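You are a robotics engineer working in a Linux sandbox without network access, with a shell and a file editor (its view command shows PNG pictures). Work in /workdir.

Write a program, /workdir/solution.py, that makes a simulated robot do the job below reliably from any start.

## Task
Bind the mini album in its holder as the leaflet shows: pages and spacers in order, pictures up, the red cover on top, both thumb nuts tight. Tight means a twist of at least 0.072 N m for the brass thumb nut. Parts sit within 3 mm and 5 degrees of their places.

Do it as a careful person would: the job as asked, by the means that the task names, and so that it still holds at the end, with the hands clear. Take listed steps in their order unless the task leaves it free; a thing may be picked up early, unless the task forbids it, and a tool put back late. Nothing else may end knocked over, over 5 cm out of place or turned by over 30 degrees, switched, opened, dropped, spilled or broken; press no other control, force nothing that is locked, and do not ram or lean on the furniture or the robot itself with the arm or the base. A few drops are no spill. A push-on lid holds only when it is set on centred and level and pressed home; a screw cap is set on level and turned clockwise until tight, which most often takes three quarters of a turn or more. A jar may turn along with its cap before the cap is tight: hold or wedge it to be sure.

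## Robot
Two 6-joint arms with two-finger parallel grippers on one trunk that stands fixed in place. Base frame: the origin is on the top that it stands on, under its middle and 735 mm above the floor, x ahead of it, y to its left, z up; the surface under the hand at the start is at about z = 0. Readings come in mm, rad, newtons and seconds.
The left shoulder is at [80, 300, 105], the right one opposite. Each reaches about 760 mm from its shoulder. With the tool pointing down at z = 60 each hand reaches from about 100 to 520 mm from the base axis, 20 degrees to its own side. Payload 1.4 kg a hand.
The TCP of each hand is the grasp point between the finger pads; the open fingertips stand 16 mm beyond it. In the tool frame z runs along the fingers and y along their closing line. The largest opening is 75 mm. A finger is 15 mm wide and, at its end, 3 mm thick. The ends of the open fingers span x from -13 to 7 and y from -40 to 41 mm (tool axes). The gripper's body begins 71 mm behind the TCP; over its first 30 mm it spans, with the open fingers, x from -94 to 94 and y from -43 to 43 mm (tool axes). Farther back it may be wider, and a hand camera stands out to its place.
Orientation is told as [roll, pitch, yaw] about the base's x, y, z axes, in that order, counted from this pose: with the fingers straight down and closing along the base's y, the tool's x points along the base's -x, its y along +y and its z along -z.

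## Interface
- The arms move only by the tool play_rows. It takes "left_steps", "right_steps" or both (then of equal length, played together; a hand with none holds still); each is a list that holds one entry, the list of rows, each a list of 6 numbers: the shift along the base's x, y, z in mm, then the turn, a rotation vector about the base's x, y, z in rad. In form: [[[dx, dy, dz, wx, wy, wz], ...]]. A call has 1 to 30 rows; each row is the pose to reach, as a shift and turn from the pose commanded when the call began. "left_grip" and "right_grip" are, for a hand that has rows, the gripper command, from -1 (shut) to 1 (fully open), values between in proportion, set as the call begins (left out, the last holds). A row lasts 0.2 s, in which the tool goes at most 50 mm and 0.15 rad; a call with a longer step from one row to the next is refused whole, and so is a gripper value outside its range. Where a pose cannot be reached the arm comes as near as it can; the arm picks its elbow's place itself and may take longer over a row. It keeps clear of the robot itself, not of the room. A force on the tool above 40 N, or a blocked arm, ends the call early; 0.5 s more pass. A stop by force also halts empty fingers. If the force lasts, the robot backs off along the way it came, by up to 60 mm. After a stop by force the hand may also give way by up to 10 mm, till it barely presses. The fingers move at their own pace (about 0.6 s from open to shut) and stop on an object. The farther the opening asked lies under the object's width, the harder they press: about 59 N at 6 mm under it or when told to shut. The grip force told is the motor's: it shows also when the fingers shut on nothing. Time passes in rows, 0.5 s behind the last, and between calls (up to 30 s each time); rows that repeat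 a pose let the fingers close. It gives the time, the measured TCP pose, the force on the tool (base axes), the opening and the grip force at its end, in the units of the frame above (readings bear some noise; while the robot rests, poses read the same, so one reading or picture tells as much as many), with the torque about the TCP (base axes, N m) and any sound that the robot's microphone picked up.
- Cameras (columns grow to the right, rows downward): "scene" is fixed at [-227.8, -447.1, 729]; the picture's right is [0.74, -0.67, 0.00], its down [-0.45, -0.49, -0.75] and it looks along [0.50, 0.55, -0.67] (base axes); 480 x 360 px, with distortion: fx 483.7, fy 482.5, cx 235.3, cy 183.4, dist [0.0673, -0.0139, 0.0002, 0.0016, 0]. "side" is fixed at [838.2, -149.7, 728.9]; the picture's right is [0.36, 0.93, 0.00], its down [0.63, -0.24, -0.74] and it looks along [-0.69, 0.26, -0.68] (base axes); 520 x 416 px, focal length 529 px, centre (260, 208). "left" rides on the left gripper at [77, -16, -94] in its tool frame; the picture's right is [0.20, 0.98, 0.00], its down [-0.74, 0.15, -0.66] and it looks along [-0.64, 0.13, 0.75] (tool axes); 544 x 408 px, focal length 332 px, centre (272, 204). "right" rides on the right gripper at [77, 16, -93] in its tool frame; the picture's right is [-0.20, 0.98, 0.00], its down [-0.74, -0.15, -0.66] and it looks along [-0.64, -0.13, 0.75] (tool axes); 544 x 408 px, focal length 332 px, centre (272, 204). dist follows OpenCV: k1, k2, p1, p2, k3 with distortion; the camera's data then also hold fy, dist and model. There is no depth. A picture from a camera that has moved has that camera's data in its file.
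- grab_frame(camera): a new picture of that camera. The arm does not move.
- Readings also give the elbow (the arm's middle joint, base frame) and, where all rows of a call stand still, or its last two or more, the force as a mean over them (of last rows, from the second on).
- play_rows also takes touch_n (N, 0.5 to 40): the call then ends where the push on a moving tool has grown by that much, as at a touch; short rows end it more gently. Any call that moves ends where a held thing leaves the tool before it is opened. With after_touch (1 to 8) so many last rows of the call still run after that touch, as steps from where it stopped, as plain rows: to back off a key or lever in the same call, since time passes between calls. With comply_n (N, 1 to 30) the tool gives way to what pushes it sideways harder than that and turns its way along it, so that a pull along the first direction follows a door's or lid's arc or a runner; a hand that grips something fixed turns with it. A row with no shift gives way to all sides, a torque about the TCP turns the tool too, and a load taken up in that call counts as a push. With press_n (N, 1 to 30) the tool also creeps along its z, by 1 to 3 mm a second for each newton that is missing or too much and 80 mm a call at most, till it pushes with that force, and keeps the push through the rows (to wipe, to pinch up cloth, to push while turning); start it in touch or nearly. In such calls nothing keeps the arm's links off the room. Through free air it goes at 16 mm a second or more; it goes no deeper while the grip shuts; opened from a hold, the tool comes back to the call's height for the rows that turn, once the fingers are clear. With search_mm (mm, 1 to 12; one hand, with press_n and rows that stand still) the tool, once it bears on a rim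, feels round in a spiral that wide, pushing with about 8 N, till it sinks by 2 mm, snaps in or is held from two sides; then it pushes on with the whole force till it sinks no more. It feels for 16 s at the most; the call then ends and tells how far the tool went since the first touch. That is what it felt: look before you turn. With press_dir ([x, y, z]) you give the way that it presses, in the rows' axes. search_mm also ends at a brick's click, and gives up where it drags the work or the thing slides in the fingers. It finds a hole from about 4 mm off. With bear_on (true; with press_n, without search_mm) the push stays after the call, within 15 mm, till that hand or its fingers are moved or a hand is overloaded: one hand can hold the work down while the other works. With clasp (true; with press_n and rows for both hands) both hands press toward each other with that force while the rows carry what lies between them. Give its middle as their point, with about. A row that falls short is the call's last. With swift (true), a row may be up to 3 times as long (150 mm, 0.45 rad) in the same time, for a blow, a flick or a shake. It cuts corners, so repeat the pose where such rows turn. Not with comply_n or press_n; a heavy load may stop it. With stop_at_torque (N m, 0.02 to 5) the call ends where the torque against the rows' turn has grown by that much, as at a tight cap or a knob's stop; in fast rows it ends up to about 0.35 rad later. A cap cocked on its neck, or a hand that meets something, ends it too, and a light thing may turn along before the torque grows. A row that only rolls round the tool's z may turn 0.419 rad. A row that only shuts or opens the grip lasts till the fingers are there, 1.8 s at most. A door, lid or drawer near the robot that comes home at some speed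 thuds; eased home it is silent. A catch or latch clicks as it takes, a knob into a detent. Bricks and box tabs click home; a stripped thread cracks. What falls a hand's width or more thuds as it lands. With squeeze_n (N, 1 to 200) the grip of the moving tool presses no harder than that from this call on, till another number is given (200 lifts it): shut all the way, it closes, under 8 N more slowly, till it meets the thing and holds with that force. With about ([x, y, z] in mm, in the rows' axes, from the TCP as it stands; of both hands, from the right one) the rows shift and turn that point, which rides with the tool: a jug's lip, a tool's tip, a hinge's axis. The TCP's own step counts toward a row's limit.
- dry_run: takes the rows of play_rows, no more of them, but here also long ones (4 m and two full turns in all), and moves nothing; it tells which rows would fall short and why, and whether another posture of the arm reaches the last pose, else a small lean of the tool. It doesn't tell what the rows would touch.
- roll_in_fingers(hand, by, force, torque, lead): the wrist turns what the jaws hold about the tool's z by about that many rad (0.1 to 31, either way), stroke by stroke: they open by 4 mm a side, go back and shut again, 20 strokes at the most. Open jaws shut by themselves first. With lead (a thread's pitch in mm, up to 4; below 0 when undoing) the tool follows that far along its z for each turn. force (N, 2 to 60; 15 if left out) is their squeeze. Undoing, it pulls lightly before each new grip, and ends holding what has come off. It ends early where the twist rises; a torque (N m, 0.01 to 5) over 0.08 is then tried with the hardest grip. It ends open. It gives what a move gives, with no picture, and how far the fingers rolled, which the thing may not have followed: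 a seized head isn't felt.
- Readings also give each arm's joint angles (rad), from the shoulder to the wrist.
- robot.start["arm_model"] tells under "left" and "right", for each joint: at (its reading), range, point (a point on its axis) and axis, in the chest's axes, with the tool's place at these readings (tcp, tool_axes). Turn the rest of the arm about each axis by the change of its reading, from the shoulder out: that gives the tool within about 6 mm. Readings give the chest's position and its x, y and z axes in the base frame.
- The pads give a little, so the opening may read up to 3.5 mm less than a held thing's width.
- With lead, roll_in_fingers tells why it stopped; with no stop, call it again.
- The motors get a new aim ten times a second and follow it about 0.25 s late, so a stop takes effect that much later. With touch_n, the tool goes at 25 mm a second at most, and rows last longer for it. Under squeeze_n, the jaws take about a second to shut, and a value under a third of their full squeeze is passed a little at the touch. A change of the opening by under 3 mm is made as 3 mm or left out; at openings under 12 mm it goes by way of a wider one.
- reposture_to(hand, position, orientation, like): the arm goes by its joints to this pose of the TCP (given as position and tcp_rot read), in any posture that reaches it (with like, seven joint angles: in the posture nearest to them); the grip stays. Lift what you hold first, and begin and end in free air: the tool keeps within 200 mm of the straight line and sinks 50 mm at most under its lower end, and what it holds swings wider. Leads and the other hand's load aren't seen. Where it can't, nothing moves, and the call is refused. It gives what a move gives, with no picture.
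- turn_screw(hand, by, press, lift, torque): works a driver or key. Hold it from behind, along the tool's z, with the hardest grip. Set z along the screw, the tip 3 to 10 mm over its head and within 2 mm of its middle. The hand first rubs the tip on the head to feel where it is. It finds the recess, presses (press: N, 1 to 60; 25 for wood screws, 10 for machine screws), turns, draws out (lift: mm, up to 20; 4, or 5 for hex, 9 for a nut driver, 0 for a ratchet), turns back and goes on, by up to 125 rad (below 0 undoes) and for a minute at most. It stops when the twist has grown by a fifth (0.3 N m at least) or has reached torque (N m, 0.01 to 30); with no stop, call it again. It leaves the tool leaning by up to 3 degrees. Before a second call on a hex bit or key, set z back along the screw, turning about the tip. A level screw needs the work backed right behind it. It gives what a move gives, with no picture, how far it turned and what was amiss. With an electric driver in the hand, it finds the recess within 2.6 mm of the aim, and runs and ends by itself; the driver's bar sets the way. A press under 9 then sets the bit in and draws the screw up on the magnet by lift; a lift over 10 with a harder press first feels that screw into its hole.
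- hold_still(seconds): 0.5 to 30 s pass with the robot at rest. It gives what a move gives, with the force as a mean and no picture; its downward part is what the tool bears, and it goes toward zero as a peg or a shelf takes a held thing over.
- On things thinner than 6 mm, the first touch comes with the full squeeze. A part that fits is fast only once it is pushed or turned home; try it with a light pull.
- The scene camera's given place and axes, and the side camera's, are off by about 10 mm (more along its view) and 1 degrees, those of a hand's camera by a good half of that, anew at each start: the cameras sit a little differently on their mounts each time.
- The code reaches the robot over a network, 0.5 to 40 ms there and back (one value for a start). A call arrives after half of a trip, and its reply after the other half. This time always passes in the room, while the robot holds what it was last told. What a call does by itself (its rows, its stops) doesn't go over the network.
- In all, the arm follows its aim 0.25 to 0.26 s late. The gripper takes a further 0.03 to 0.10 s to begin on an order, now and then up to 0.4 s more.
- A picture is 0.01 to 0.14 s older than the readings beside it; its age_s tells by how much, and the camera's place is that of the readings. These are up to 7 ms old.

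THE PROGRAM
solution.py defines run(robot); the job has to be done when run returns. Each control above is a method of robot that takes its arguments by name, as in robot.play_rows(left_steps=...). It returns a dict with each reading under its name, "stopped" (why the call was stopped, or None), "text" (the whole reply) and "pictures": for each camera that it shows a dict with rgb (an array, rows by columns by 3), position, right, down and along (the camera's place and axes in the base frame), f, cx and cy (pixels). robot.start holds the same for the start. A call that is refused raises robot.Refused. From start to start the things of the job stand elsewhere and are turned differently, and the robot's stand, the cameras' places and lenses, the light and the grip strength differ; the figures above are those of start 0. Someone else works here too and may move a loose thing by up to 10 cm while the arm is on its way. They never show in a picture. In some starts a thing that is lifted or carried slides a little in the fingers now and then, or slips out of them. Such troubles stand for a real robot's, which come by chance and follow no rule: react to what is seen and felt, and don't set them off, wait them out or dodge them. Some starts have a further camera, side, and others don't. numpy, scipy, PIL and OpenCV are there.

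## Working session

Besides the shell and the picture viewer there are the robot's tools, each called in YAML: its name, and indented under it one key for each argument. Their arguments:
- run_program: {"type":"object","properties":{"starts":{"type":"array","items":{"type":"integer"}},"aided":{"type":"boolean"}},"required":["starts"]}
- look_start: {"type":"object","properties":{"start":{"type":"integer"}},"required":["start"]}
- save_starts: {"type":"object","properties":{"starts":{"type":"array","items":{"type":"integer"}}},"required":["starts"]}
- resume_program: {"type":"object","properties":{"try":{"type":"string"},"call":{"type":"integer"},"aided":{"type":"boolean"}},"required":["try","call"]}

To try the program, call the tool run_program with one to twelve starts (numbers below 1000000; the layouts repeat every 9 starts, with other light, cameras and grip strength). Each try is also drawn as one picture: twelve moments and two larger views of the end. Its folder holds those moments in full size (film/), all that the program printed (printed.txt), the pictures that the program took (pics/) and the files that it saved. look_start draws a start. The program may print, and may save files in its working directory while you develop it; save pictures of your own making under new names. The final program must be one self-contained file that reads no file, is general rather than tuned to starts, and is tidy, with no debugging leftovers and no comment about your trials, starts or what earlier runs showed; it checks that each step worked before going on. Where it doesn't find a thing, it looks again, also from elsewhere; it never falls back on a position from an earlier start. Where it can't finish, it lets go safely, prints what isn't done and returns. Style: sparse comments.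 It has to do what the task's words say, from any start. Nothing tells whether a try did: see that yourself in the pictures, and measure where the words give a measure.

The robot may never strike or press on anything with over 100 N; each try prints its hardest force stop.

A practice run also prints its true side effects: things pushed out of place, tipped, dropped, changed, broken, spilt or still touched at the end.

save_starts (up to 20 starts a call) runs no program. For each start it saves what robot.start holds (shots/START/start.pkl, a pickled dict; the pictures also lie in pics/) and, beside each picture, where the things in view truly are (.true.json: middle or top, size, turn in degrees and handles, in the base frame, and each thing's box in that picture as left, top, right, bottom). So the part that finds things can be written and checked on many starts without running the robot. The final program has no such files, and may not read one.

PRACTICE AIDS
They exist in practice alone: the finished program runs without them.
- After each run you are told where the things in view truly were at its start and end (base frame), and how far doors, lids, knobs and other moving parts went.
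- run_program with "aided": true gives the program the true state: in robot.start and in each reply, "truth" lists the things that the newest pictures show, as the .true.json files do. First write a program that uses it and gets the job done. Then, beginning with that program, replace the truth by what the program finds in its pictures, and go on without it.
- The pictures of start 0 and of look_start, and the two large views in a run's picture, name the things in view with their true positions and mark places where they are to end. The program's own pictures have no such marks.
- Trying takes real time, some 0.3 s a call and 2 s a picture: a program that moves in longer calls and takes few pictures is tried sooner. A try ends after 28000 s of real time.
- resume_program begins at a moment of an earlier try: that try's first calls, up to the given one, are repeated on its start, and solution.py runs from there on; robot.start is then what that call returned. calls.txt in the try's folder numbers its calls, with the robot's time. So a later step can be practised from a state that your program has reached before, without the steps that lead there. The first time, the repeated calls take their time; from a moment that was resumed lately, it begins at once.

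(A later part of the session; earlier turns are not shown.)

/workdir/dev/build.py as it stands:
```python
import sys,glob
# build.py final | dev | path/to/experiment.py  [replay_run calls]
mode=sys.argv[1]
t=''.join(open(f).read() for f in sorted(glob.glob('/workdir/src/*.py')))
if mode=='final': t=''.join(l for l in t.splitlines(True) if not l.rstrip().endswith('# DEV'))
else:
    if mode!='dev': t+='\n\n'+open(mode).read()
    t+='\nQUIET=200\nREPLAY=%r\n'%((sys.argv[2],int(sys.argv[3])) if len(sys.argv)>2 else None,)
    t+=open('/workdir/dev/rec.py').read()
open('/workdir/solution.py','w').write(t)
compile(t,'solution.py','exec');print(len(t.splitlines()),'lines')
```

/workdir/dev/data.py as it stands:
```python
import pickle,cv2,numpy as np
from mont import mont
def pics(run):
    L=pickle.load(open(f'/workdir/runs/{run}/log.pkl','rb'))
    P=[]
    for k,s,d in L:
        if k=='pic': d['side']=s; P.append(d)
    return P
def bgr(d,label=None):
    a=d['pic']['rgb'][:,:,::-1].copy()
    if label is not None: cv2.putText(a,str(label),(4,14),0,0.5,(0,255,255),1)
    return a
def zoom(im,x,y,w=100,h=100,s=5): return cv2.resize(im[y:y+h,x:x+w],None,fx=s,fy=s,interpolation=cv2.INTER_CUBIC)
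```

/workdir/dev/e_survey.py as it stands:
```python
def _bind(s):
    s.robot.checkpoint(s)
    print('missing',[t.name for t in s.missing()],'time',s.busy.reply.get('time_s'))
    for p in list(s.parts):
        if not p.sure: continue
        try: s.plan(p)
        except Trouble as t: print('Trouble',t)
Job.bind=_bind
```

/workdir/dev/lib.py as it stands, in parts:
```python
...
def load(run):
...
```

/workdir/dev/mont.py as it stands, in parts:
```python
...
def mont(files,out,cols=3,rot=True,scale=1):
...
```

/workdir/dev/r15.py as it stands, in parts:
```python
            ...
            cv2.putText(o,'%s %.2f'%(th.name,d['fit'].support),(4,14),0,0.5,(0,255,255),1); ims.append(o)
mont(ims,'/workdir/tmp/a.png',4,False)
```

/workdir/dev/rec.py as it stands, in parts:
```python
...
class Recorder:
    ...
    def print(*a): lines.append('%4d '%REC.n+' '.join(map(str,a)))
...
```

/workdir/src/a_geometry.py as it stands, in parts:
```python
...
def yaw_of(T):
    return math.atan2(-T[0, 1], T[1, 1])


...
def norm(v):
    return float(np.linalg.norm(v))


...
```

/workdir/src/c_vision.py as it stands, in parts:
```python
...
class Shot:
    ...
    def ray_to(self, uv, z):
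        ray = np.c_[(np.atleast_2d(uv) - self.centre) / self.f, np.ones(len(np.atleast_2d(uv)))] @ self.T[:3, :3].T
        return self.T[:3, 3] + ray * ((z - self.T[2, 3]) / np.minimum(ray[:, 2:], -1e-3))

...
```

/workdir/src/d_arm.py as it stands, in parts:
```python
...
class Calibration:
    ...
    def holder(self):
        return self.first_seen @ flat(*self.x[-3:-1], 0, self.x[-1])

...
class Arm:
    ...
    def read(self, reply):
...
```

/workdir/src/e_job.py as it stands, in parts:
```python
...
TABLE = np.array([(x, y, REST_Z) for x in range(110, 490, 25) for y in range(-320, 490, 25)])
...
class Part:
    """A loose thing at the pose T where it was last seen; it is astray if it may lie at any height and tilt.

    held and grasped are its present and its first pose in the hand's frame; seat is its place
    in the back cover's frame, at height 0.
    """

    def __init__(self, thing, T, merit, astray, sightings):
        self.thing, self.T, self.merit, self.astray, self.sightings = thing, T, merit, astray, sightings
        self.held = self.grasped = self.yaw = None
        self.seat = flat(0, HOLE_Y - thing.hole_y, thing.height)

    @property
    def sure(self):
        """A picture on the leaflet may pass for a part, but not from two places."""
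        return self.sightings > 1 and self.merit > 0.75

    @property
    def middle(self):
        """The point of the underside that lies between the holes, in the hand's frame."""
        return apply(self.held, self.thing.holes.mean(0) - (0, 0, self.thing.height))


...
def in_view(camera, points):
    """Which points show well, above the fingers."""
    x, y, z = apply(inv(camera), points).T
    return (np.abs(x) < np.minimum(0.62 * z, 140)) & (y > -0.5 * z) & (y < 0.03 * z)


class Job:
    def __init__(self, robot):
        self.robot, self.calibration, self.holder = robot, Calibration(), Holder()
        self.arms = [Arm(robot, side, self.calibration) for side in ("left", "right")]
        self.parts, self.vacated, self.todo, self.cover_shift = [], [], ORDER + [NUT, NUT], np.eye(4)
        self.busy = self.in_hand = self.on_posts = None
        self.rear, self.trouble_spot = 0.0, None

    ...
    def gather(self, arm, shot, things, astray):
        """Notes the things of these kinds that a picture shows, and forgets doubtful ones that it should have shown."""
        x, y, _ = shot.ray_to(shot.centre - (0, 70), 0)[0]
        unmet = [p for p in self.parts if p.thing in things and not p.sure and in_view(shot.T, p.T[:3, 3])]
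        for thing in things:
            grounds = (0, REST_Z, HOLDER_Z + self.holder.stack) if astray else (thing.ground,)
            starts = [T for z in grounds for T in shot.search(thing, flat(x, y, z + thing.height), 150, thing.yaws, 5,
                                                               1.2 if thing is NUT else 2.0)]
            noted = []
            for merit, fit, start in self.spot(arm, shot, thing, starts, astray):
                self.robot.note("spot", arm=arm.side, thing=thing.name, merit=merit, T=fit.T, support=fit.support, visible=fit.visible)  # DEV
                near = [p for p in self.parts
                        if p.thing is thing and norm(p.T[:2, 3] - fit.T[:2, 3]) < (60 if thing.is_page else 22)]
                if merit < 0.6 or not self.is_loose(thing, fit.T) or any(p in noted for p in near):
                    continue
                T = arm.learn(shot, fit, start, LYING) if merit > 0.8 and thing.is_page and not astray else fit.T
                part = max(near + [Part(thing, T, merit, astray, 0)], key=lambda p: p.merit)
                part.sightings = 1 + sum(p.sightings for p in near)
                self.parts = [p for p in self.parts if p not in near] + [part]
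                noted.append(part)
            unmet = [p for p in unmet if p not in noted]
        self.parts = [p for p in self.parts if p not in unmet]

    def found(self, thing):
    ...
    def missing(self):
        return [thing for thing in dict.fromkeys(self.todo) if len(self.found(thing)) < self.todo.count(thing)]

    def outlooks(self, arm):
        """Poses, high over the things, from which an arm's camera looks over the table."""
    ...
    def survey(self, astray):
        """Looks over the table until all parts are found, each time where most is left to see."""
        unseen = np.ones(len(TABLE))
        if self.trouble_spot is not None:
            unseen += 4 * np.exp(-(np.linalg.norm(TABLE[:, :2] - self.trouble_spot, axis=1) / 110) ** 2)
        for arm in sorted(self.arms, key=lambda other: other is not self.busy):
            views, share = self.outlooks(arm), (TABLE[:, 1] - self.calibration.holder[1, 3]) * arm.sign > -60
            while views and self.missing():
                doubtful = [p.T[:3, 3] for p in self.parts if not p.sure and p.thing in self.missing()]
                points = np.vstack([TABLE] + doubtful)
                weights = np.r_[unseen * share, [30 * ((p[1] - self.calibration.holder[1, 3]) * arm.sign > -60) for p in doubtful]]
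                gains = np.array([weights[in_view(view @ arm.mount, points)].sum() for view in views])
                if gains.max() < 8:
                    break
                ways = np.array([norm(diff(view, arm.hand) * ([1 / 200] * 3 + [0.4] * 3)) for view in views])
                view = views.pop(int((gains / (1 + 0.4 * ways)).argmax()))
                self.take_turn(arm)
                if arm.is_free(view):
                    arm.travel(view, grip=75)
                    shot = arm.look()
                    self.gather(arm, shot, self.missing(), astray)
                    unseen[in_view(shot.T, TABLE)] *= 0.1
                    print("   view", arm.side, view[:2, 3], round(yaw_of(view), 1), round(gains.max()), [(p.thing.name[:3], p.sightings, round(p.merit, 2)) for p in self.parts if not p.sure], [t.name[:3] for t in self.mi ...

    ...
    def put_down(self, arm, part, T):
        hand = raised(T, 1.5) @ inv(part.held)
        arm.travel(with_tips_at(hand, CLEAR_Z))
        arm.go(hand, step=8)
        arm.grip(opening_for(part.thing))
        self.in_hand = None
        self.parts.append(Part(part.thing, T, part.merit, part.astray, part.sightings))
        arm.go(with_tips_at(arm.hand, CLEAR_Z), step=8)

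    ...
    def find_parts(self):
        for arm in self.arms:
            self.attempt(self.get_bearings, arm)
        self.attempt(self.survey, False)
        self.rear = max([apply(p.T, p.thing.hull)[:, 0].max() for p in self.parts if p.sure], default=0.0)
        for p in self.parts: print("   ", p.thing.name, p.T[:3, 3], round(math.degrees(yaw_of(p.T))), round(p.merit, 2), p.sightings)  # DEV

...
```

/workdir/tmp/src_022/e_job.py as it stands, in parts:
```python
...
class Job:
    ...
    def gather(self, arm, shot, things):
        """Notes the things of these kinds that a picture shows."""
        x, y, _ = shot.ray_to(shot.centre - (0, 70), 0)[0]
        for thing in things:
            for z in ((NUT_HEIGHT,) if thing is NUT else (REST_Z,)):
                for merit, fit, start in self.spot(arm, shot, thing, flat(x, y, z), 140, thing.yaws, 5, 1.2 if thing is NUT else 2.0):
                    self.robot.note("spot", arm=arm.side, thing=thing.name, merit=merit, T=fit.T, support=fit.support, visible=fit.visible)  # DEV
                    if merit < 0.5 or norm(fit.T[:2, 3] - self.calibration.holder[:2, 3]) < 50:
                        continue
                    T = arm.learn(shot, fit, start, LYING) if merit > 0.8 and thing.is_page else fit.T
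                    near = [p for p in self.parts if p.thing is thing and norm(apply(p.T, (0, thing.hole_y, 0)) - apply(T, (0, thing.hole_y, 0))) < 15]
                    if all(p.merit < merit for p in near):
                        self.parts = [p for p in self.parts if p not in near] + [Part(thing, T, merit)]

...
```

```bash
cd /workdir; cat runs/023_start100/out.txt | cut -c1-200; echo; cat runs/023_start101/out.txt | cut -c1-200
```

```text
   8    mount left 0.94
  10    holder left 0.97 0.82 [243.5 101.9  17. ]
  25    mount right 0.94
  27    holder right 0.99 0.79 [243.4  87.2  21.2]
  36    view right [265.1 -41.4] 0.9 67 [('pin', 1, 0.72), ('thu', 1, 0.99), ('thu', 1, 0.98)] ['blu', 'spa', 'yel', 'pin', 'gre', 'tit', 'red', 'thu']
  39    view right [ 218.5 -100.2] 0.0 94 [('thu', 1, 0.98), ('blu', 1, 0.91), ('spa', 1, 0.9), ('spa', 1, 0.83), ('thu', 1, 0.63)] ['blu', 'spa', 'yel', 'gre', 'tit', 'red', 'thu']
  42    view right [ 218.5 -100.2] -0.9 149 [('thu', 1, 0.98), ('red', 1, 0.83)] ['spa', 'yel', 'gre', 'tit', 'red', 'thu']
  45    view right [ 232.  -246.7] -1.5 83 [('thu', 1, 0.98)] ['spa', 'yel', 'gre', 'tit', 'thu']
  48    view right [ 303.6 -224.5] -0.6 37 [('thu', 1, 0.98)] ['spa', 'yel', 'gre', 'tit', 'thu']
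  53    view right [179.6   7.7] 2.1 29 [('thu', 1, 0.98), ('thu', 1, 0.62)] ['spa', 'yel', 'gre', 'tit', 'thu']
  56    view right [ 332.4 -113.6] 1.5 18 [('thu', 1, 0.98), ('thu', 1, 0.62), ('spa', 1, 0.94)] ['spa', 'yel', 'gre', 'tit', 'thu']
  59    view right [ 332.4 -113.6] 0.6 41 [('thu', 1, 0.98), ('thu', 1, 0.62)] ['spa', 'yel', 'gre', 'tit', 'thu']
  62    view right [ 171.9 -158.9] 2.7 15 [('thu', 1, 0.98), ('thu', 1, 0.62)] ['spa', 'yel', 'gre', 'tit', 'thu']
  66    view right [ 315.  -299.9] 1.8 11 [('thu', 1, 0.98), ('thu', 1, 0.62)] ['spa', 'yel', 'gre', 'tit', 'thu']
  70    view left [303.6 224.7] -0.3 124 [('spa', 1, 0.98), ('spa', 1, 0.97), ('thu', 1, 0.84)] ['spa', 'yel', 'gre', 'tit']
  73    view left [240.  300.1] 0.0 104 [('thu', 1, 0.84), ('yel', 1, 0.94)] ['spa', 'yel', 'gre', 'tit']
  76    view left [303.6 375.5] 1.2 71 [('thu', 1, 0.84)] ['spa', 'gre', 'tit']
  79    view left [208.6 198.5] 1.2 30 [('thu', 1, 0.84), ('spa', 1, 0.99), ('gre', 1, 0.97), ('tit', 1, 0.9)] ['spa', 'gre', 'tit']
  83    view left [240.  300.1] -1.8 97 [('thu', 1, 0.84), ('spa', 1, 0.65)] ['spa']
  86    view left [208.6 198.5] -1.5 44 [('thu', 1, 0.84)] ['spa']
  91    view left [232.  353.3] 1.2 21 [('thu', 1, 0.84)] ['spa']
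  94    view left [332.4 113.8] -0.6 16 [('thu', 1, 0.84), ('spa', 1, 0.92)] ['spa']
  97    view left [332.4 113.8] 0.3 36 [('thu', 1, 0.84)] ['spa']
 100    view left [232.  353.3] 2.1 10 [('thu', 1, 0.84)] ['spa']
 100     pink page [215.8 -75.2  12. ] 3 0.91 2
 100     blue page [ 221.1 -163.1   12. ] 3 0.91 2
 100     red cover [ 228.2 -247.    12. ] 3 0.98 2
 100     spacer [392.3 -99.1  12. ] 111 0.9 4
 100     spacer [ 351.3 -114.7   12.8] 111 0.94 2
 100     thumb nut [369.7  11.5  10.6] 0 0.99 4
 100     thumb nut [368.4 102.8  10.6] 0 0.98 2
 100     thumb nut [528.7 213.8  11.3] 0 0.84 1
 100     yellow page [250.9 373.3  12. ] -18 1.0 2
 100     green page [197.8 207.9  12. ] -19 0.97 2
 100     title page [226.  291.4  12. ] -19 0.92 2
 100     spacer [331.6 205.6  13.8] 88 1.0 5
 100    checkpoint
 100 missing ['spacer'] time 171.6
 101 pink page left [215.8 -75.2  12. ] [-24.    0.   -3.9] pitch -0.1 cost 2.37 crowding 0.0
 103 blue page right [ 221.1 -163.1   12. ] [-24.    0.   -3.9] pitch -0.1 cost 2.95 crowding 0.0
 105 red cover right [ 228.2 -247.    12. ] [-24.    0.   -3.4] pitch -0.0 cost 3.04 crowding 0.0
 106 spacer right [392.3 -99.1  12. ] [-8.   0.  -3.4] pitch -0.2 cost 3.53 crowding 0.0
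 107 spacer right [ 351.3 -114.7   12.8] [-8.   0.  -3.4] pitch -0.2 cost 3.44 crowding 0.0
 109 thumb nut left [369.7  11.5  10.6] [ 0.   0.  -7.5] pitch -0.0 cost 2.96 crowding 0.0
 110 thumb nut left [368.4 102.8  10.6] [ 0.   0.  -7.5] pitch -0.0 cost 1.76 crowding 0.0
 111 yellow page left [250.9 373.3  12. ] [-24.    0.   -4.5] pitch -0.0 cost 2.01 crowding 0.0
 113 green page left [197.8 207.9  12. ] [-24.    0.   -4.5] pitch -0.0 cost 1.97 crowding 0.0
 124 title page left [226.  291.4  12. ] [-24.    0.   -2.8] pitch 0.3 cost 3.45 crowding 0.0
 125 spacer left [331.6 205.6  13.8] [ 8.  -0.  -4.5] pitch -0.0 cost 2.06 crowding 0.0
 125 The album is bound and both thumb nuts are tight.

   8    mount left 0.96
  10    holder left 0.95 0.76 [246.  119.   16.3]
  25    mount right 0.94
  27    holder right 1.0 0.6 [235.1  92.9  20.9]
  36    view right [265.1 -41.5] 0.9 65 [('thu', 1, 0.99), ('thu', 1, 0.96)] ['blu', 'spa', 'yel', 'pin', 'gre', 'tit', 'red', 'thu']
  39    view right [265.1 -41.5] 1.8 88 [('pin', 1, 0.99), ('gre', 1, 0.67)] ['blu', 'spa', 'yel', 'pin', 'gre', 'tit', 'red', 'thu']
  42    view right [ 171.9 -159. ] 0.9 83 [('gre', 1, 0.67), ('blu', 1, 0.97), ('spa', 1, 0.87), ('red', 1, 0.78)] ['blu', 'spa', 'yel', 'gre', 'tit', 'red', 'thu']
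  45    view right [ 171.9 -159. ] 0.0 109 [('gre', 1, 0.67), ('spa', 1, 0.9)] ['spa', 'yel', 'gre', 'tit', 'thu']
  48    view right [ 303.6 -224.6] 0.3 76 [('gre', 1, 0.67)] ['spa', 'yel', 'gre', 'tit', 'thu']
  51    view right [ 303.6 -224.6] -0.6 21 [('gre', 1, 0.67)] ['spa', 'yel', 'gre', 'tit', 'thu']
  55    view right [ 332.4 -113.7] -0.3 19 [('gre', 1, 0.67), ('spa', 1, 0.87)] ['spa', 'yel', 'gre', 'tit', 'thu']
  58    view right [ 332.4 -113.7] -1.2 38 [('gre', 1, 0.67), ('spa', 1, 0.9)] ['spa', 'yel', 'gre', 'tit', 'thu']
  61    view right [ 218.5 -100.3] -0.9 40 [('gre', 1, 0.67)] ['spa', 'yel', 'gre', 'tit', 'thu']
  65    view right [179.6   7.6] 2.1 19 [] ['spa', 'yel', 'tit', 'thu']
  69    view right [ 240. -300.] 1.8 13 [] ['spa', 'yel', 'tit', 'thu']
  73    view left [315. 300.] 0.0 62 [('spa', 1, 0.7)] ['spa', 'yel', 'tit', 'thu']
  76    view left [232.  246.8] 0.6 73 [('spa', 1, 0.8), ('yel', 1, 0.85), ('tit', 1, 0.84)] ['spa', 'yel', 'tit', 'thu']
  79    view left [208.6 198.4] 1.2 86 [] ['spa', 'thu']
  82    view left [208.6 401.6] 1.5 38 [] ['spa', 'thu']
  85    view left [332.4 113.7] 0.3 29 [('spa', 1, 0.91), ('thu', 1, 0.95), ('thu', 1, 0.69)] ['spa', 'thu']
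  88    view left [332.4 113.7] -0.6 69 [('thu', 2, 0.73)] []
  88     pink page [175.6 -36.5  11.9] -3 0.99 2
  88     blue page [ 175.2 -126.3   12. ] -3 1.0 2
  88     red cover [ 170.5 -214.3   12. ] -3 0.98 2
  88     spacer [308.9 -95.6  13. ] 64 0.9 2
  88     spacer [ 350.2 -115.4   13.6] 64 0.9 3
  88     green page [213.6 193.8  12. ] -6 0.82 2
  88     yellow page [232.6 364.   12.1] -6 0.85 2
  88     title page [223.  277.1  12.1] -6 0.84 2
  88     spacer [339.3 201.4  12.2] 100 0.84 3
  88     spacer [385.8 213.   11.8] 100 0.91 2
  88     thumb nut [363.2  93.1  10.9] 0 0.95 2
  88     thumb nut [521.9 195.3  11. ] 0 0.73 2
  88     thumb nut [309.9   4.4  10.9] 0 0.99 4
  88    checkpoint
  88 missing [] time 146.0
  89 pink page left [175.6 -36.5  11.9] [-24.    0.   -4.5] pitch -0.0 cost 2.13 crowding 0.0
  91 blue page right [ 175.2 -126.3   12. ] [-24.    0.   -4.5] pitch -0.0 cost 3.01 crowding 0.0
  92 red cover right [ 170.5 -214.3   12. ] [-24.    0.   -3.4] pitch -0.0 cost 2.96 crowding 0.0
  93 spacer right [308.9 -95.6  13. ] [-8.   0.  -3.9] pitch -0.1 cost 3.12 crowding 0.0
  94 spacer right [ 350.2 -115.4   13.6] [-8.   0.  -3.9] pitch -0.1 cost 3.14 crowding 0.0
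  96 green page left [213.6 193.8  12. ] [-24.    0.   -3.9] pitch -0.1 cost 2.02 crowding 0.0
  98 yellow page left [232.6 364.   12.1] [-24.    0.   -4.5] pitch -0.0 cost 2.03 crowding 0.0
 109 title page left [223.  277.1  12.1] [ 8.   0.  -4.5] pitch -0.0 cost 3.7 crowding 0.0
 110 spacer left [339.3 201.4  12.2] [ 8.  -0.  -3.9] pitch 0.1 cost 2.08 crowding 0.0
 111 spacer left [385.8 213.   11.8] [ 8.  -0.  -3.9] pitch 0.1 cost 2.09 crowding 0.0
 112 thumb nut left [363.2  93.1  10.9] [ 0.   0.  -7.5] pitch -0.0 cost 2.2 crowding 0.26
 113 thumb nut left [309.9   4.4  10.9] [ 0.   0.  -7.5] pitch -0.0 cost 2.85 crowding 0.05
 113 The album is bound and both thumb nuts are tight.
```

```bash
cd /workdir && cat > dev/sp.py <<'EOF'
from lib import *
# sp.py RUN n... : survey pictures with the spots
run=sys.argv[1];L,N=load(run);ims=[]
for n in map(int,sys.argv[2:]):
    S=[d for d in N if d['tag']=='spot' and d['n']==n]
    im=S[0]['pic']['rgb'][:,:,::-1].copy();cv2.putText(im,str(n),(4,14),0,0.5,(0,255,255),1);ims.append(im)
    for d in S:
        if d['merit']>0.45: print(n,d['thing'].name,round(d['merit'],2),d['T'][:3,3],round(math.degrees(yaw_of(d['T']))),round(d['support'],2),round(d['visible'],2))
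cv2.imwrite('/workdir/tmp/a.png',mont(ims,2))
EOF
cat dev/mont.py; cd dev; python3 sp.py 023_start100 70 73 83 94 97 100 | grep -v page
```

```text
import sys,cv2,numpy as np,glob
def mont(files,out,cols=3,rot=True,scale=1):
    ims=[]
    for f in files:
        im=cv2.imread(f) if isinstance(f,str) else f
        if rot: im=im[::-1,::-1].copy()
        if scale!=1: im=cv2.resize(im,None,fx=scale,fy=scale,interpolation=cv2.INTER_CUBIC if scale>1 else cv2.INTER_AREA)
        if isinstance(f,str): cv2.putText(im,f.split('/')[-1],(4,14),0,0.5,(0,255,255),1)
        ims.append(im)
    h=max(i.shape[0] for i in ims);w=max(i.shape[1] for i in ims)
    ims=[cv2.copyMakeBorder(i,0,h-i.shape[0],0,w-i.shape[1],0) for i in ims]
    while len(ims)%cols: ims.append(ims[0]*0)
    cv2.imwrite(out,np.vstack([np.hstack(ims[i:i+cols]) for i in range(0,len(ims),cols)]))
if __name__=='__main__':
    mont(sys.argv[5:],sys.argv[1],int(sys.argv[2]),bool(int(sys.argv[3])),float(sys.argv[4]))
70 spacer 0.98 [378.67 203.58  13.88] 88 0.98 0.94
70 spacer 0.97 [332.64 205.26  13.59] 88 0.96 1.0
70 spacer 0.53 [378.74 197.11  13.51] 88 0.68 0.92
70 spacer 0.5 [379.08 209.99  13.69] 88 0.65 1.0
70 spacer 0.48 [332.58 198.98  13.32] 88 0.62 1.0
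70 thumb nut 0.98 [364.85 105.47  11.82] 0 0.97 1.0
70 thumb nut 0.97 [365.12 105.23  11.49] 0 0.96 1.0
70 thumb nut 0.84 [528.65 213.81  11.27] 0 0.83 1.0
70 thumb nut 0.58 [360.4  109.23  11.28] 0 0.6 1.0
70 thumb nut 0.57 [360.64 109.01  11.02] 0 0.57 1.0
73 spacer 1.0 [331.59 205.57  13.84] 88 1.0 0.77
73 spacer 0.54 [331.38 199.25  13.82] 88 0.71 0.74
73 spacer 0.51 [315.42 206.26  13.7 ] 89 0.56 0.85
73 spacer 0.51 [331.4  211.87  14.25] 88 0.63 0.88
73 spacer 0.45 [331.33 182.    13.27] 88 0.61 0.77
83 spacer 0.67 [257.53 129.66  13.75] 178 0.74 1.0
83 spacer 0.65 [235.38 130.95  14.02] 178 0.74 1.0
83 spacer 0.63 [252.28 129.94  13.78] 178 0.73 1.0
83 spacer 0.49 [234.53 129.83  12.28] -1 0.59 1.0
83 spacer 0.49 [264.74 128.67  12.37] 179 0.57 0.95
94 spacer 0.92 [380.76 203.88  12.52] 88 0.95 0.69
94 spacer 0.51 [319.76  77.76  12.01] 88 0.54 0.96
94 spacer 0.48 [380.53 197.55  12.51] 88 0.64 0.84
97 spacer 0.94 [333.62 204.9   12.05] 88 0.94 1.0
97 spacer 0.94 [333.59 204.85  12.11] 88 0.94 1.0
97 spacer 0.49 [326.85 205.92  11.79] 78 0.41 1.0
100 spacer 0.53 [260.97 389.83  11.72] 162 0.97 0.93Traceback (most recent call last):
  File "/workdir/dev/sp.py", line 9, in <module>
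    cv2.imwrite('/workdir/tmp/a.png',mont(ims,2))
                                     ~~~~^^^^^^^
  File "/workdir/dev/mont.py", line 13, in mont
    cv2.imwrite(out,np.vstack([np.hstack(ims[i:i+cols]) for i in range(0,len(ims),cols)]))
    ~~~~~~~~~~~^^^^^^^^^^^^^^^^^^^^^^^^^^^^^^^^^^^^^^^^^^^^^^^^^^^^^^^^^^^^^^^^^^^^^^^^^^^
cv2.error: OpenCV(4.12.0) :-1: error: (-5:Bad argument) in function 'imwrite'
> Overload resolution failed:
>  - Expected 'filename' to be a str or path-like object
>  - Expected 'filename' to be a str or path-like object
```

```bash
cd /workdir/dev && sed -i "s#cv2.imwrite('/workdir/tmp/a.png',mont(ims,2))#mont(ims,'/workdir/tmp/a.png',3,False)#" sp.py && python3 sp.py 023_start100 70 73 83 94 97 100 >/dev/null
```

```text
(no output)
```

View /workdir/tmp/a.png

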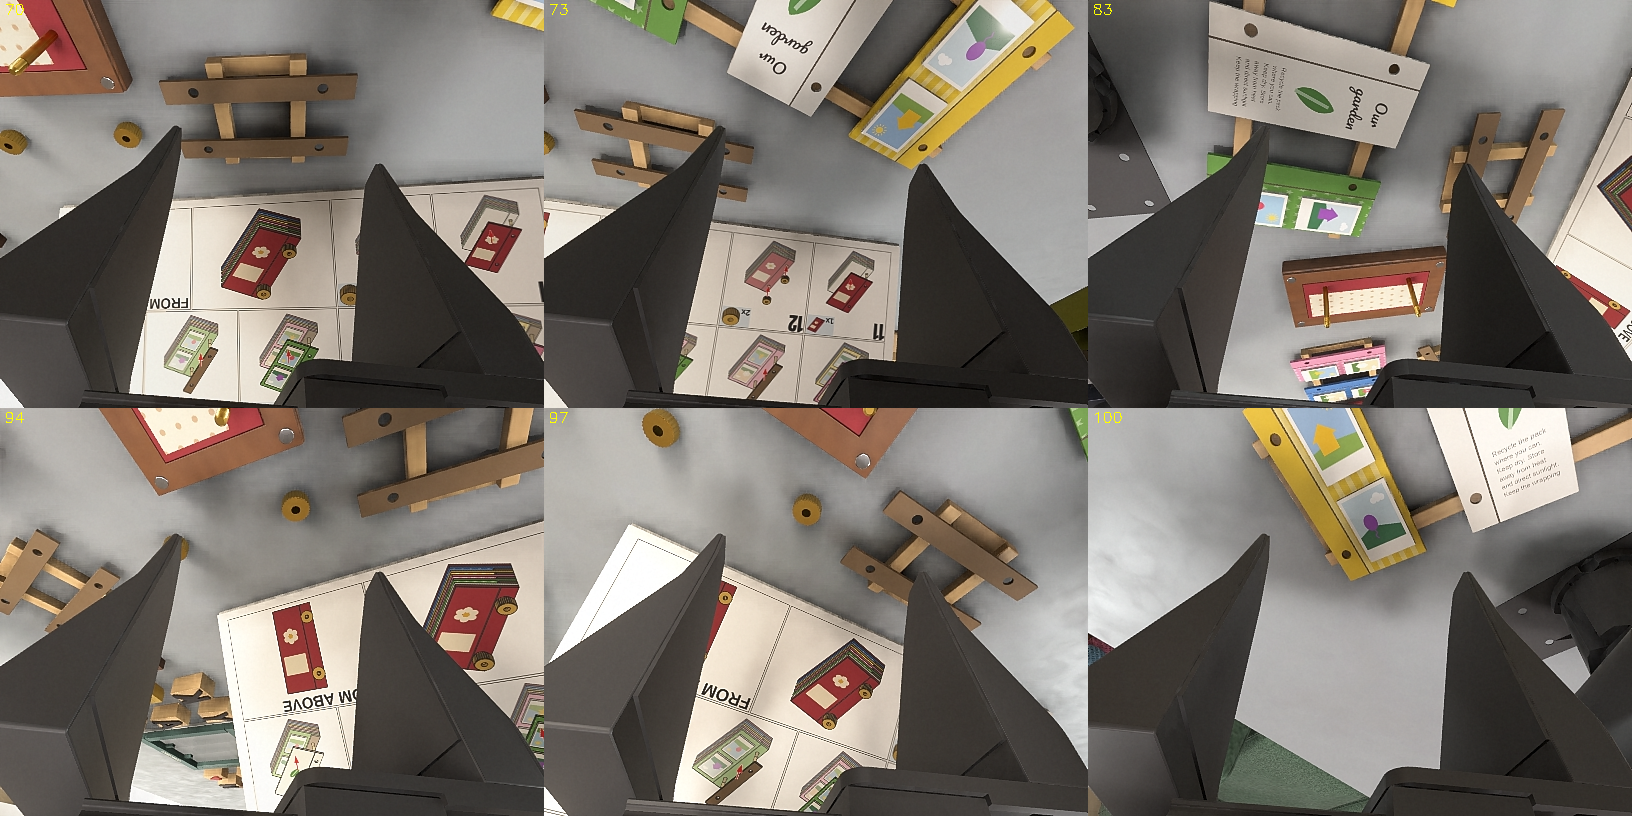

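```bash
cd /workdir && python3 - <<'EOF'
p='src/e_job.py';t=open(p).read()
def rep(a,b):
    global t
    assert t.count(a)==1,(t.count(a),a); t=t.replace(a,b)
rep('''    """A loose thing at the pose T where it was last seen; it is astray if it may lie at any height and tilt.
''','''    """A loose thing at the pose T where it was last seen, from eye; it is astray if it may lie at any height and tilt.
''')
rep('''    def __init__(self, thing, T, merit, astray, sightings):
        self.thing, self.T, self.merit, self.astray, self.sightings = thing, T, merit, astray, sightings
''','''    def __init__(self, thing, T, merit, astray, eye):
        self.thing, self.T, self.merit, self.astray, self.eye = thing, T, merit, astray, eye
        self.sure, self.promise = False, 80 * (merit - 0.5)
''')
rep('''    @property
    def sure(self):
        """A picture on the leaflet may pass for a part, but not from two places."""
        return self.sightings > 1 and self.merit > 0.75
''','''    def confirms(self, other):
        """A drawing on the leaflet may pass for a part, but not at the same spot from two places."""
        agree = norm(self.T[:2, 3] - other.T[:2, 3]) < (16 if self.thing.is_page else 8)
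        return agree and norm(self.eye - other.eye) > 40 and self.merit + other.merit > 1.5
''')
rep('''(y > -0.5 * z) & (y < 0.03 * z)''','''(y > -0.5 * z) & (y < -0.08 * z)''')
rep('''        """Notes the things of these kinds that a picture shows, and forgets doubtful ones that it should have shown."""
        x, y, _ = shot.ray_to(shot.centre - (0, 70), 0)[0]
        unmet = [p for p in self.parts if p.thing in things and not p.sure and in_view(shot.T, p.T[:3, 3])]
''','''        """Notes the things of these kinds that a picture shows."""
        x, y, _ = shot.ray_to(shot.centre - (0, 70), 0)[0]
        for part in self.parts:
            part.promise *= 0.5 if in_view(shot.T, part.T[:3, 3]) else 1
''')
rep('''                part = max(near + [Part(thing, T, merit, astray, 0)], key=lambda p: p.merit)
                part.sightings = 1 + sum(p.sightings for p in near)
''','''                new = Part(thing, T, merit, astray, shot.T[:3, 3])
                part = max([new] + near, key=lambda p: min(p.merit, 0.85))
                part.sure = any(p.sure or new.confirms(p) for p in near)
''')
rep('''            unmet = [p for p in unmet if p not in noted]
        self.parts = [p for p in self.parts if p not in unmet]
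''','')
rep('''        unseen = np.ones(len(TABLE))
''','''        unseen, self.parts = np.ones(len(TABLE)), [part for part in self.parts if part.sure]
''')
rep('''            views, share = self.outlooks(arm), (TABLE[:, 1] - self.calibration.holder[1, 3]) * arm.sign > -60
''','''            views = self.outlooks(arm)
''')
rep('''                doubtful = [p.T[:3, 3] for p in self.parts if not p.sure and p.thing in self.missing()]
                points = np.vstack([TABLE] + doubtful)
                weights = np.r_[unseen * share, [30 * ((p[1] - self.calibration.holder[1, 3]) * arm.sign > -60) for p in doubtful]]
''','''                doubtful = [p for p in self.parts if not p.sure and p.thing in self.missing()]
                points = np.vstack([TABLE] + [p.T[:3, 3] for p in doubtful])
                own_side = (points[:, 1] - self.calibration.holder[1, 3]) * arm.sign > -60
                weights = np.r_[unseen, [p.promise for p in doubtful]] * own_side
''')
rep('''[(p.thing.name[:3], p.sightings, round(p.merit, 2)) for p''','''[(p.thing.name[:3], round(p.promise), round(p.merit, 2)) for p''')
rep('''        self.in_hand = None
        self.parts.append(Part(part.thing, T, part.merit, part.astray, part.sightings))
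''','''        self.in_hand, part.T = None, T
        self.parts.append(part)
''')
rep('''round(p.merit, 2), p.sightings)''','''round(p.merit, 2), p.sure)''')
open(p,'w').write(t)
EOF
python3 dev/build.py dev/e_survey.py
```

```text
1431 lines
```

run_program:
  starts: [100,102,103,104]
  aided: true

```text
start 100: the program ran to its end; ended at 157 s after 108 calls; force stops 0; side effects: none; picture: runs/024_start100/film.png
truly, at the start (base frame, mm): blue album page middle [219.0, -160.0, 12.0], turned -85.0 degrees; chipboard spacer middle [322.0, 212.0, 11.0], turned 0.0 degrees; yellow album page middle [236.0, 379.0, 12.0], turned -107.0 degrees; chipboard spacer middle [344.0, -111.0, 11.0], turned 23.0 degrees; pink album page middle [211.0, -73.0, 12.0], turned -85.0 degrees; chipboard spacer middle [368.0, 212.0, 11.0], turned 0.0 degrees; green album page middle [186.0, 210.0, 12.0], turned -107.0 degrees; chipboard spacer middle [386.0, -93.0, 11.0], turned 23.0 degrees; white title page middle [211.0, 294.0, 11.0], turned -107.0 degrees; album front cover middle [227.0, -248.0, 11.0], turned -85.0 degrees; brass thumb nut middle [357.0, 114.0, 6.0], turned -93.0 degrees; brass thumb nut middle [361.0, 21.0, 6.0], turned -88.0 degrees; album leaflet middle [521.0, 230.0, 133.0], turned -86.0 degrees; spacer rest middle [345.0, 212.0, 5.0], turned 0.0 degrees; letter t type block middle [549.0, -223.0, 12.0], turned 3.0 degrees; wood furniture strip middle [492.0, -155.0, 6.0], turned 90.0 degrees
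truly, at the end (base frame, mm): blue album page middle [219.0, -160.0, 12.0], turned -85.0 degrees; chipboard spacer middle [322.0, 212.0, 11.0], turned 0.0 degrees; yellow album page middle [236.0, 379.0, 12.0], turned -107.0 degrees; chipboard spacer middle [344.0, -111.0, 11.0], turned 23.0 degrees; pink album page middle [211.0, -73.0, 12.0], turned -85.0 degrees; chipboard spacer middle [368.0, 212.0, 11.0], turned 0.0 degrees; green album page middle [186.0, 210.0, 12.0], turned -107.0 degrees; chipboard spacer middle [386.0, -93.0, 11.0], turned 23.0 degrees; white title page middle [211.0, 294.0, 11.0], turned -107.0 degrees; album front cover middle [227.0, -248.0, 11.0], turned -85.0 degrees; brass thumb nut middle [357.0, 114.0, 6.0], turned -93.0 degrees; brass thumb nut middle [361.0, 21.0, 6.0], turned -88.0 degrees; page rest middle [211.0, 294.0, 5.0], turned -107.0 degrees; spacer rest middle [345.0, 212.0, 5.0], turned 0.0 degrees; page rest middle [219.0, -160.0, 5.0], turned -85.0 degrees; album leaflet middle [521.0, 230.0, 133.0], turned -86.0 degrees
24.    0.   -4.5] pitch -0.0 cost 2.01 crowding 0.0
 108 title page left [222.3 286.4  12.1] [-24.    0.   -2.8] pitch 0.3 cost 3.42 crowding 0.0
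 108 The album is bound and both thumb nuts are tight. 
cpu 51

start 102: the program ran to its end; ended at 150 s after 109 calls; force stops 0; side effects: none; picture: runs/024_start102/film.png
truly, at the start (base frame, mm): blue album page middle [194.0, -112.0, 12.0], turned -116.0 degrees; chipboard spacer middle [387.0, 240.0, 11.0], turned 6.0 degrees; yellow album page middle [246.0, 392.0, 12.0], turned -106.0 degrees; chipboard spacer middle [374.0, -68.0, 11.0], turned 28.0 degrees; pink album page middle [232.0, -33.0, 12.0], turned -116.0 degrees; chipboard spacer middle [433.0, 245.0, 11.0], turned 6.0 degrees; green album page middle [199.0, 223.0, 12.0], turned -106.0 degrees; chipboard spacer middle [415.0, -46.0, 11.0], turned 28.0 degrees; white title page middle [223.0, 307.0, 11.0], turned -106.0 degrees; album front cover middle [155.0, -191.0, 11.0], turned -116.0 degrees; brass thumb nut middle [435.0, 148.0, 6.0], turned -93.0 degrees; brass thumb nut middle [399.0, 72.0, 6.0], turned -88.0 degrees; spacer rest middle [410.0, 243.0, 5.0], turned 6.0 degrees; album leaflet middle [572.0, 192.0, 133.0], turned -88.0 degrees; page rest middle [223.0, 307.0, 5.0], turned -106.0 degrees; wood furniture strip middle [542.0, -155.0, 6.0], turned 90.0 degrees
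truly, at the end (base frame, mm): blue album page middle [194.0, -112.0, 12.0], turned -116.0 degrees; chipboard spacer middle [387.0, 240.0, 11.0], turned 6.0 degrees; yellow album page middle [246.0, 392.0, 12.0], turned -106.0 degrees; chipboard spacer middle [374.0, -68.0, 11.0], turned 28.0 degrees; pink album page middle [232.0, -33.0, 12.0], turned -116.0 degrees; chipboard spacer middle [433.0, 245.0, 11.0], turned 6.0 degrees; green album page middle [199.0, 223.0, 12.0], turned -106.0 degrees; chipboard spacer middle [415.0, -46.0, 11.0], turned 28.0 degrees; white title page middle [223.0, 307.0, 11.0], turned -106.0 degrees; album front cover middle [155.0, -191.0, 11.0], turned -116.0 degrees; brass thumb nut middle [435.0, 148.0, 6.0], turned -93.0 degrees; brass thumb nut middle [399.0, 72.0, 6.0], turned -88.0 degrees; page rest middle [223.0, 307.0, 5.0], turned -106.0 degrees; spacer rest middle [410.0, 243.0, 5.0], turned 6.0 degrees; album back cover middle [292.0, 85.0, 36.0], turned -90.0 degrees; page rest middle [194.0, -112.0, 5.0], turned -116.0 degrees
4.    0.   -4.5] pitch -0.0 cost 2.22 crowding 0.0
 109 green page left [202.2 219.7  12. ] [-24.    0.   -3.6] pitch 0.15 cost 2.47 crowding 0.0
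 109 The album is bound and both thumb nuts are tight. 
cpu 52

start 103: the program ran to its end; ended at 177 s after 121 calls; force stops 0; side effects: none; picture: runs/024_start103/film.png
truly, at the start (base frame, mm): blue album page middle [160.0, -124.0, 12.0], turned -88.0 degrees; chipboard spacer middle [320.0, 254.0, 11.0], turned -23.0 degrees; yellow album page middle [220.0, 377.0, 12.0], turned -103.0 degrees; chipboard spacer middle [384.0, -68.0, 11.0], turned 14.0 degrees; pink album page middle [157.0, -36.0, 12.0], turned -88.0 degrees; chipboard spacer middle [362.0, 236.0, 11.0], turned -23.0 degrees; green album page middle [180.0, 206.0, 12.0], turned -103.0 degrees; chipboard spacer middle [428.0, -57.0, 11.0], turned 14.0 degrees; white title page middle [200.0, 292.0, 11.0], turned -103.0 degrees; album front cover middle [162.0, -212.0, 11.0], turned -88.0 degrees; brass thumb nut middle [253.0, -17.0, 6.0], turned -123.0 degrees; brass thumb nut middle [332.0, -3.0, 6.0], turned -110.0 degrees; album leaflet middle [515.0, 341.0, 133.0], turned -90.0 degrees; spacer rest middle [341.0, 245.0, 5.0], turned -23.0 degrees; letter t type block middle [549.0, -223.0, 12.0], turned 3.0 degrees; wood furniture strip middle [492.0, -155.0, 6.0], turned 90.0 degrees
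truly, at the end (base frame, mm): blue album page middle [160.0, -124.0, 12.0], turned -88.0 degrees; chipboard spacer middle [320.0, 254.0, 11.0], turned -23.0 degrees; yellow album page middle [220.0, 377.0, 12.0], turned -103.0 degrees; chipboard spacer middle [384.0, -68.0, 11.0], turned 14.0 degrees; pink album page middle [157.0, -36.0, 12.0], turned -88.0 degrees; chipboard spacer middle [362.0, 236.0, 11.0], turned -23.0 degrees; green album page middle [180.0, 206.0, 12.0], turned -103.0 degrees; chipboard spacer middle [428.0, -57.0, 11.0], turned 14.0 degrees; white title page middle [200.0, 292.0, 11.0], turned -103.0 degrees; album front cover middle [162.0, -212.0, 11.0], turned -88.0 degrees; brass thumb nut middle [253.0, -17.0, 6.0], turned -123.0 degrees; brass thumb nut middle [332.0, -3.0, 6.0], turned -110.0 degrees; spacer rest middle [341.0, 245.0, 5.0], turned -23.0 degrees; page rest middle [200.0, 292.0, 5.0], turned -103.0 degrees; album leaflet middle [515.0, 341.0, 133.0], turned -90.0 degrees; page rest middle [160.0, -124.0, 5.0], turned -88.0 degrees
[-24.    0.   -4.5] pitch -0.0 cost 2.01 crowding 0.0
 121 title page left [206.8 288.5  12.1] [-24.   0.  -2.] pitch 0.45 cost 3.98 crowding 0.0
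 121 The album is bound and both thumb nuts are tight. 
cpu 62

start 104: the program ran to its end; ended at 173 s after 111 calls; force stops 0; side effects: none; picture: runs/024_start104/film.png
truly, at the start (base frame, mm): blue album page middle [170.0, -140.0, 12.0], turned -83.0 degrees; chipboard spacer middle [324.0, 231.0, 11.0], turned -1.0 degrees; yellow album page middle [235.0, 403.0, 12.0], turned -95.0 degrees; chipboard spacer middle [322.0, -117.0, 11.0], turned 25.0 degrees; pink album page middle [159.0, -53.0, 12.0], turned -83.0 degrees; chipboard spacer middle [370.0, 230.0, 11.0], turned -1.0 degrees; green album page middle [219.0, 228.0, 12.0], turned -95.0 degrees; chipboard spacer middle [364.0, -97.0, 11.0], turned 25.0 degrees; white title page middle [227.0, 315.0, 11.0], turned -95.0 degrees; album front cover middle [181.0, -228.0, 11.0], turned -83.0 degrees; brass thumb nut middle [382.0, 125.0, 6.0], turned -65.0 degrees; brass thumb nut middle [358.0, 60.0, 6.0], turned -64.0 degrees; spacer rest middle [347.0, 231.0, 5.0], turned -1.0 degrees; album leaflet middle [524.0, 231.0, 133.0], turned -95.0 degrees; letter t type block middle [549.0, -223.0, 12.0], turned 3.0 degrees; page rest middle [227.0, 315.0, 5.0], turned -95.0 degrees
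truly, at the end (base frame, mm): blue album page middle [170.0, -140.0, 12.0], turned -83.0 degrees; chipboard spacer middle [324.0, 231.0, 11.0], turned -1.0 degrees; yellow album page middle [235.0, 403.0, 12.0], turned -95.0 degrees; chipboard spacer middle [322.0, -117.0, 11.0], turned 25.0 degrees; pink album page middle [159.0, -53.0, 12.0], turned -83.0 degrees; chipboard spacer middle [370.0, 230.0, 11.0], turned -1.0 degrees; green album page middle [219.0, 228.0, 12.0], turned -95.0 degrees; chipboard spacer middle [364.0, -97.0, 11.0], turned 25.0 degrees; white title page middle [227.0, 315.0, 11.0], turned -95.0 degrees; album front cover middle [181.0, -228.0, 11.0], turned -83.0 degrees; brass thumb nut middle [382.0, 125.0, 6.0], turned -65.0 degrees; brass thumb nut middle [358.0, 60.0, 6.0], turned -64.0 degrees; page rest middle [227.0, 315.0, 5.0], turned -95.0 degrees; spacer rest middle [347.0, 231.0, 5.0], turned -1.0 degrees; album leaflet middle [524.0, 231.0, 133.0], turned -95.0 degrees; spacer rest middle [343.0, -107.0, 5.0], turned 25.0 degrees
1] [-24.    0.   -2.8] pitch 0.3 cost 2.5 crowding 0.0
 111 thumb nut left [372.2 108.5  10.9] [ 0.   0.  -7.5] pitch -0.0 cost 1.65 crowding 0.0
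 111 The album is bound and both thumb nuts are tight. 
cpu 59
```

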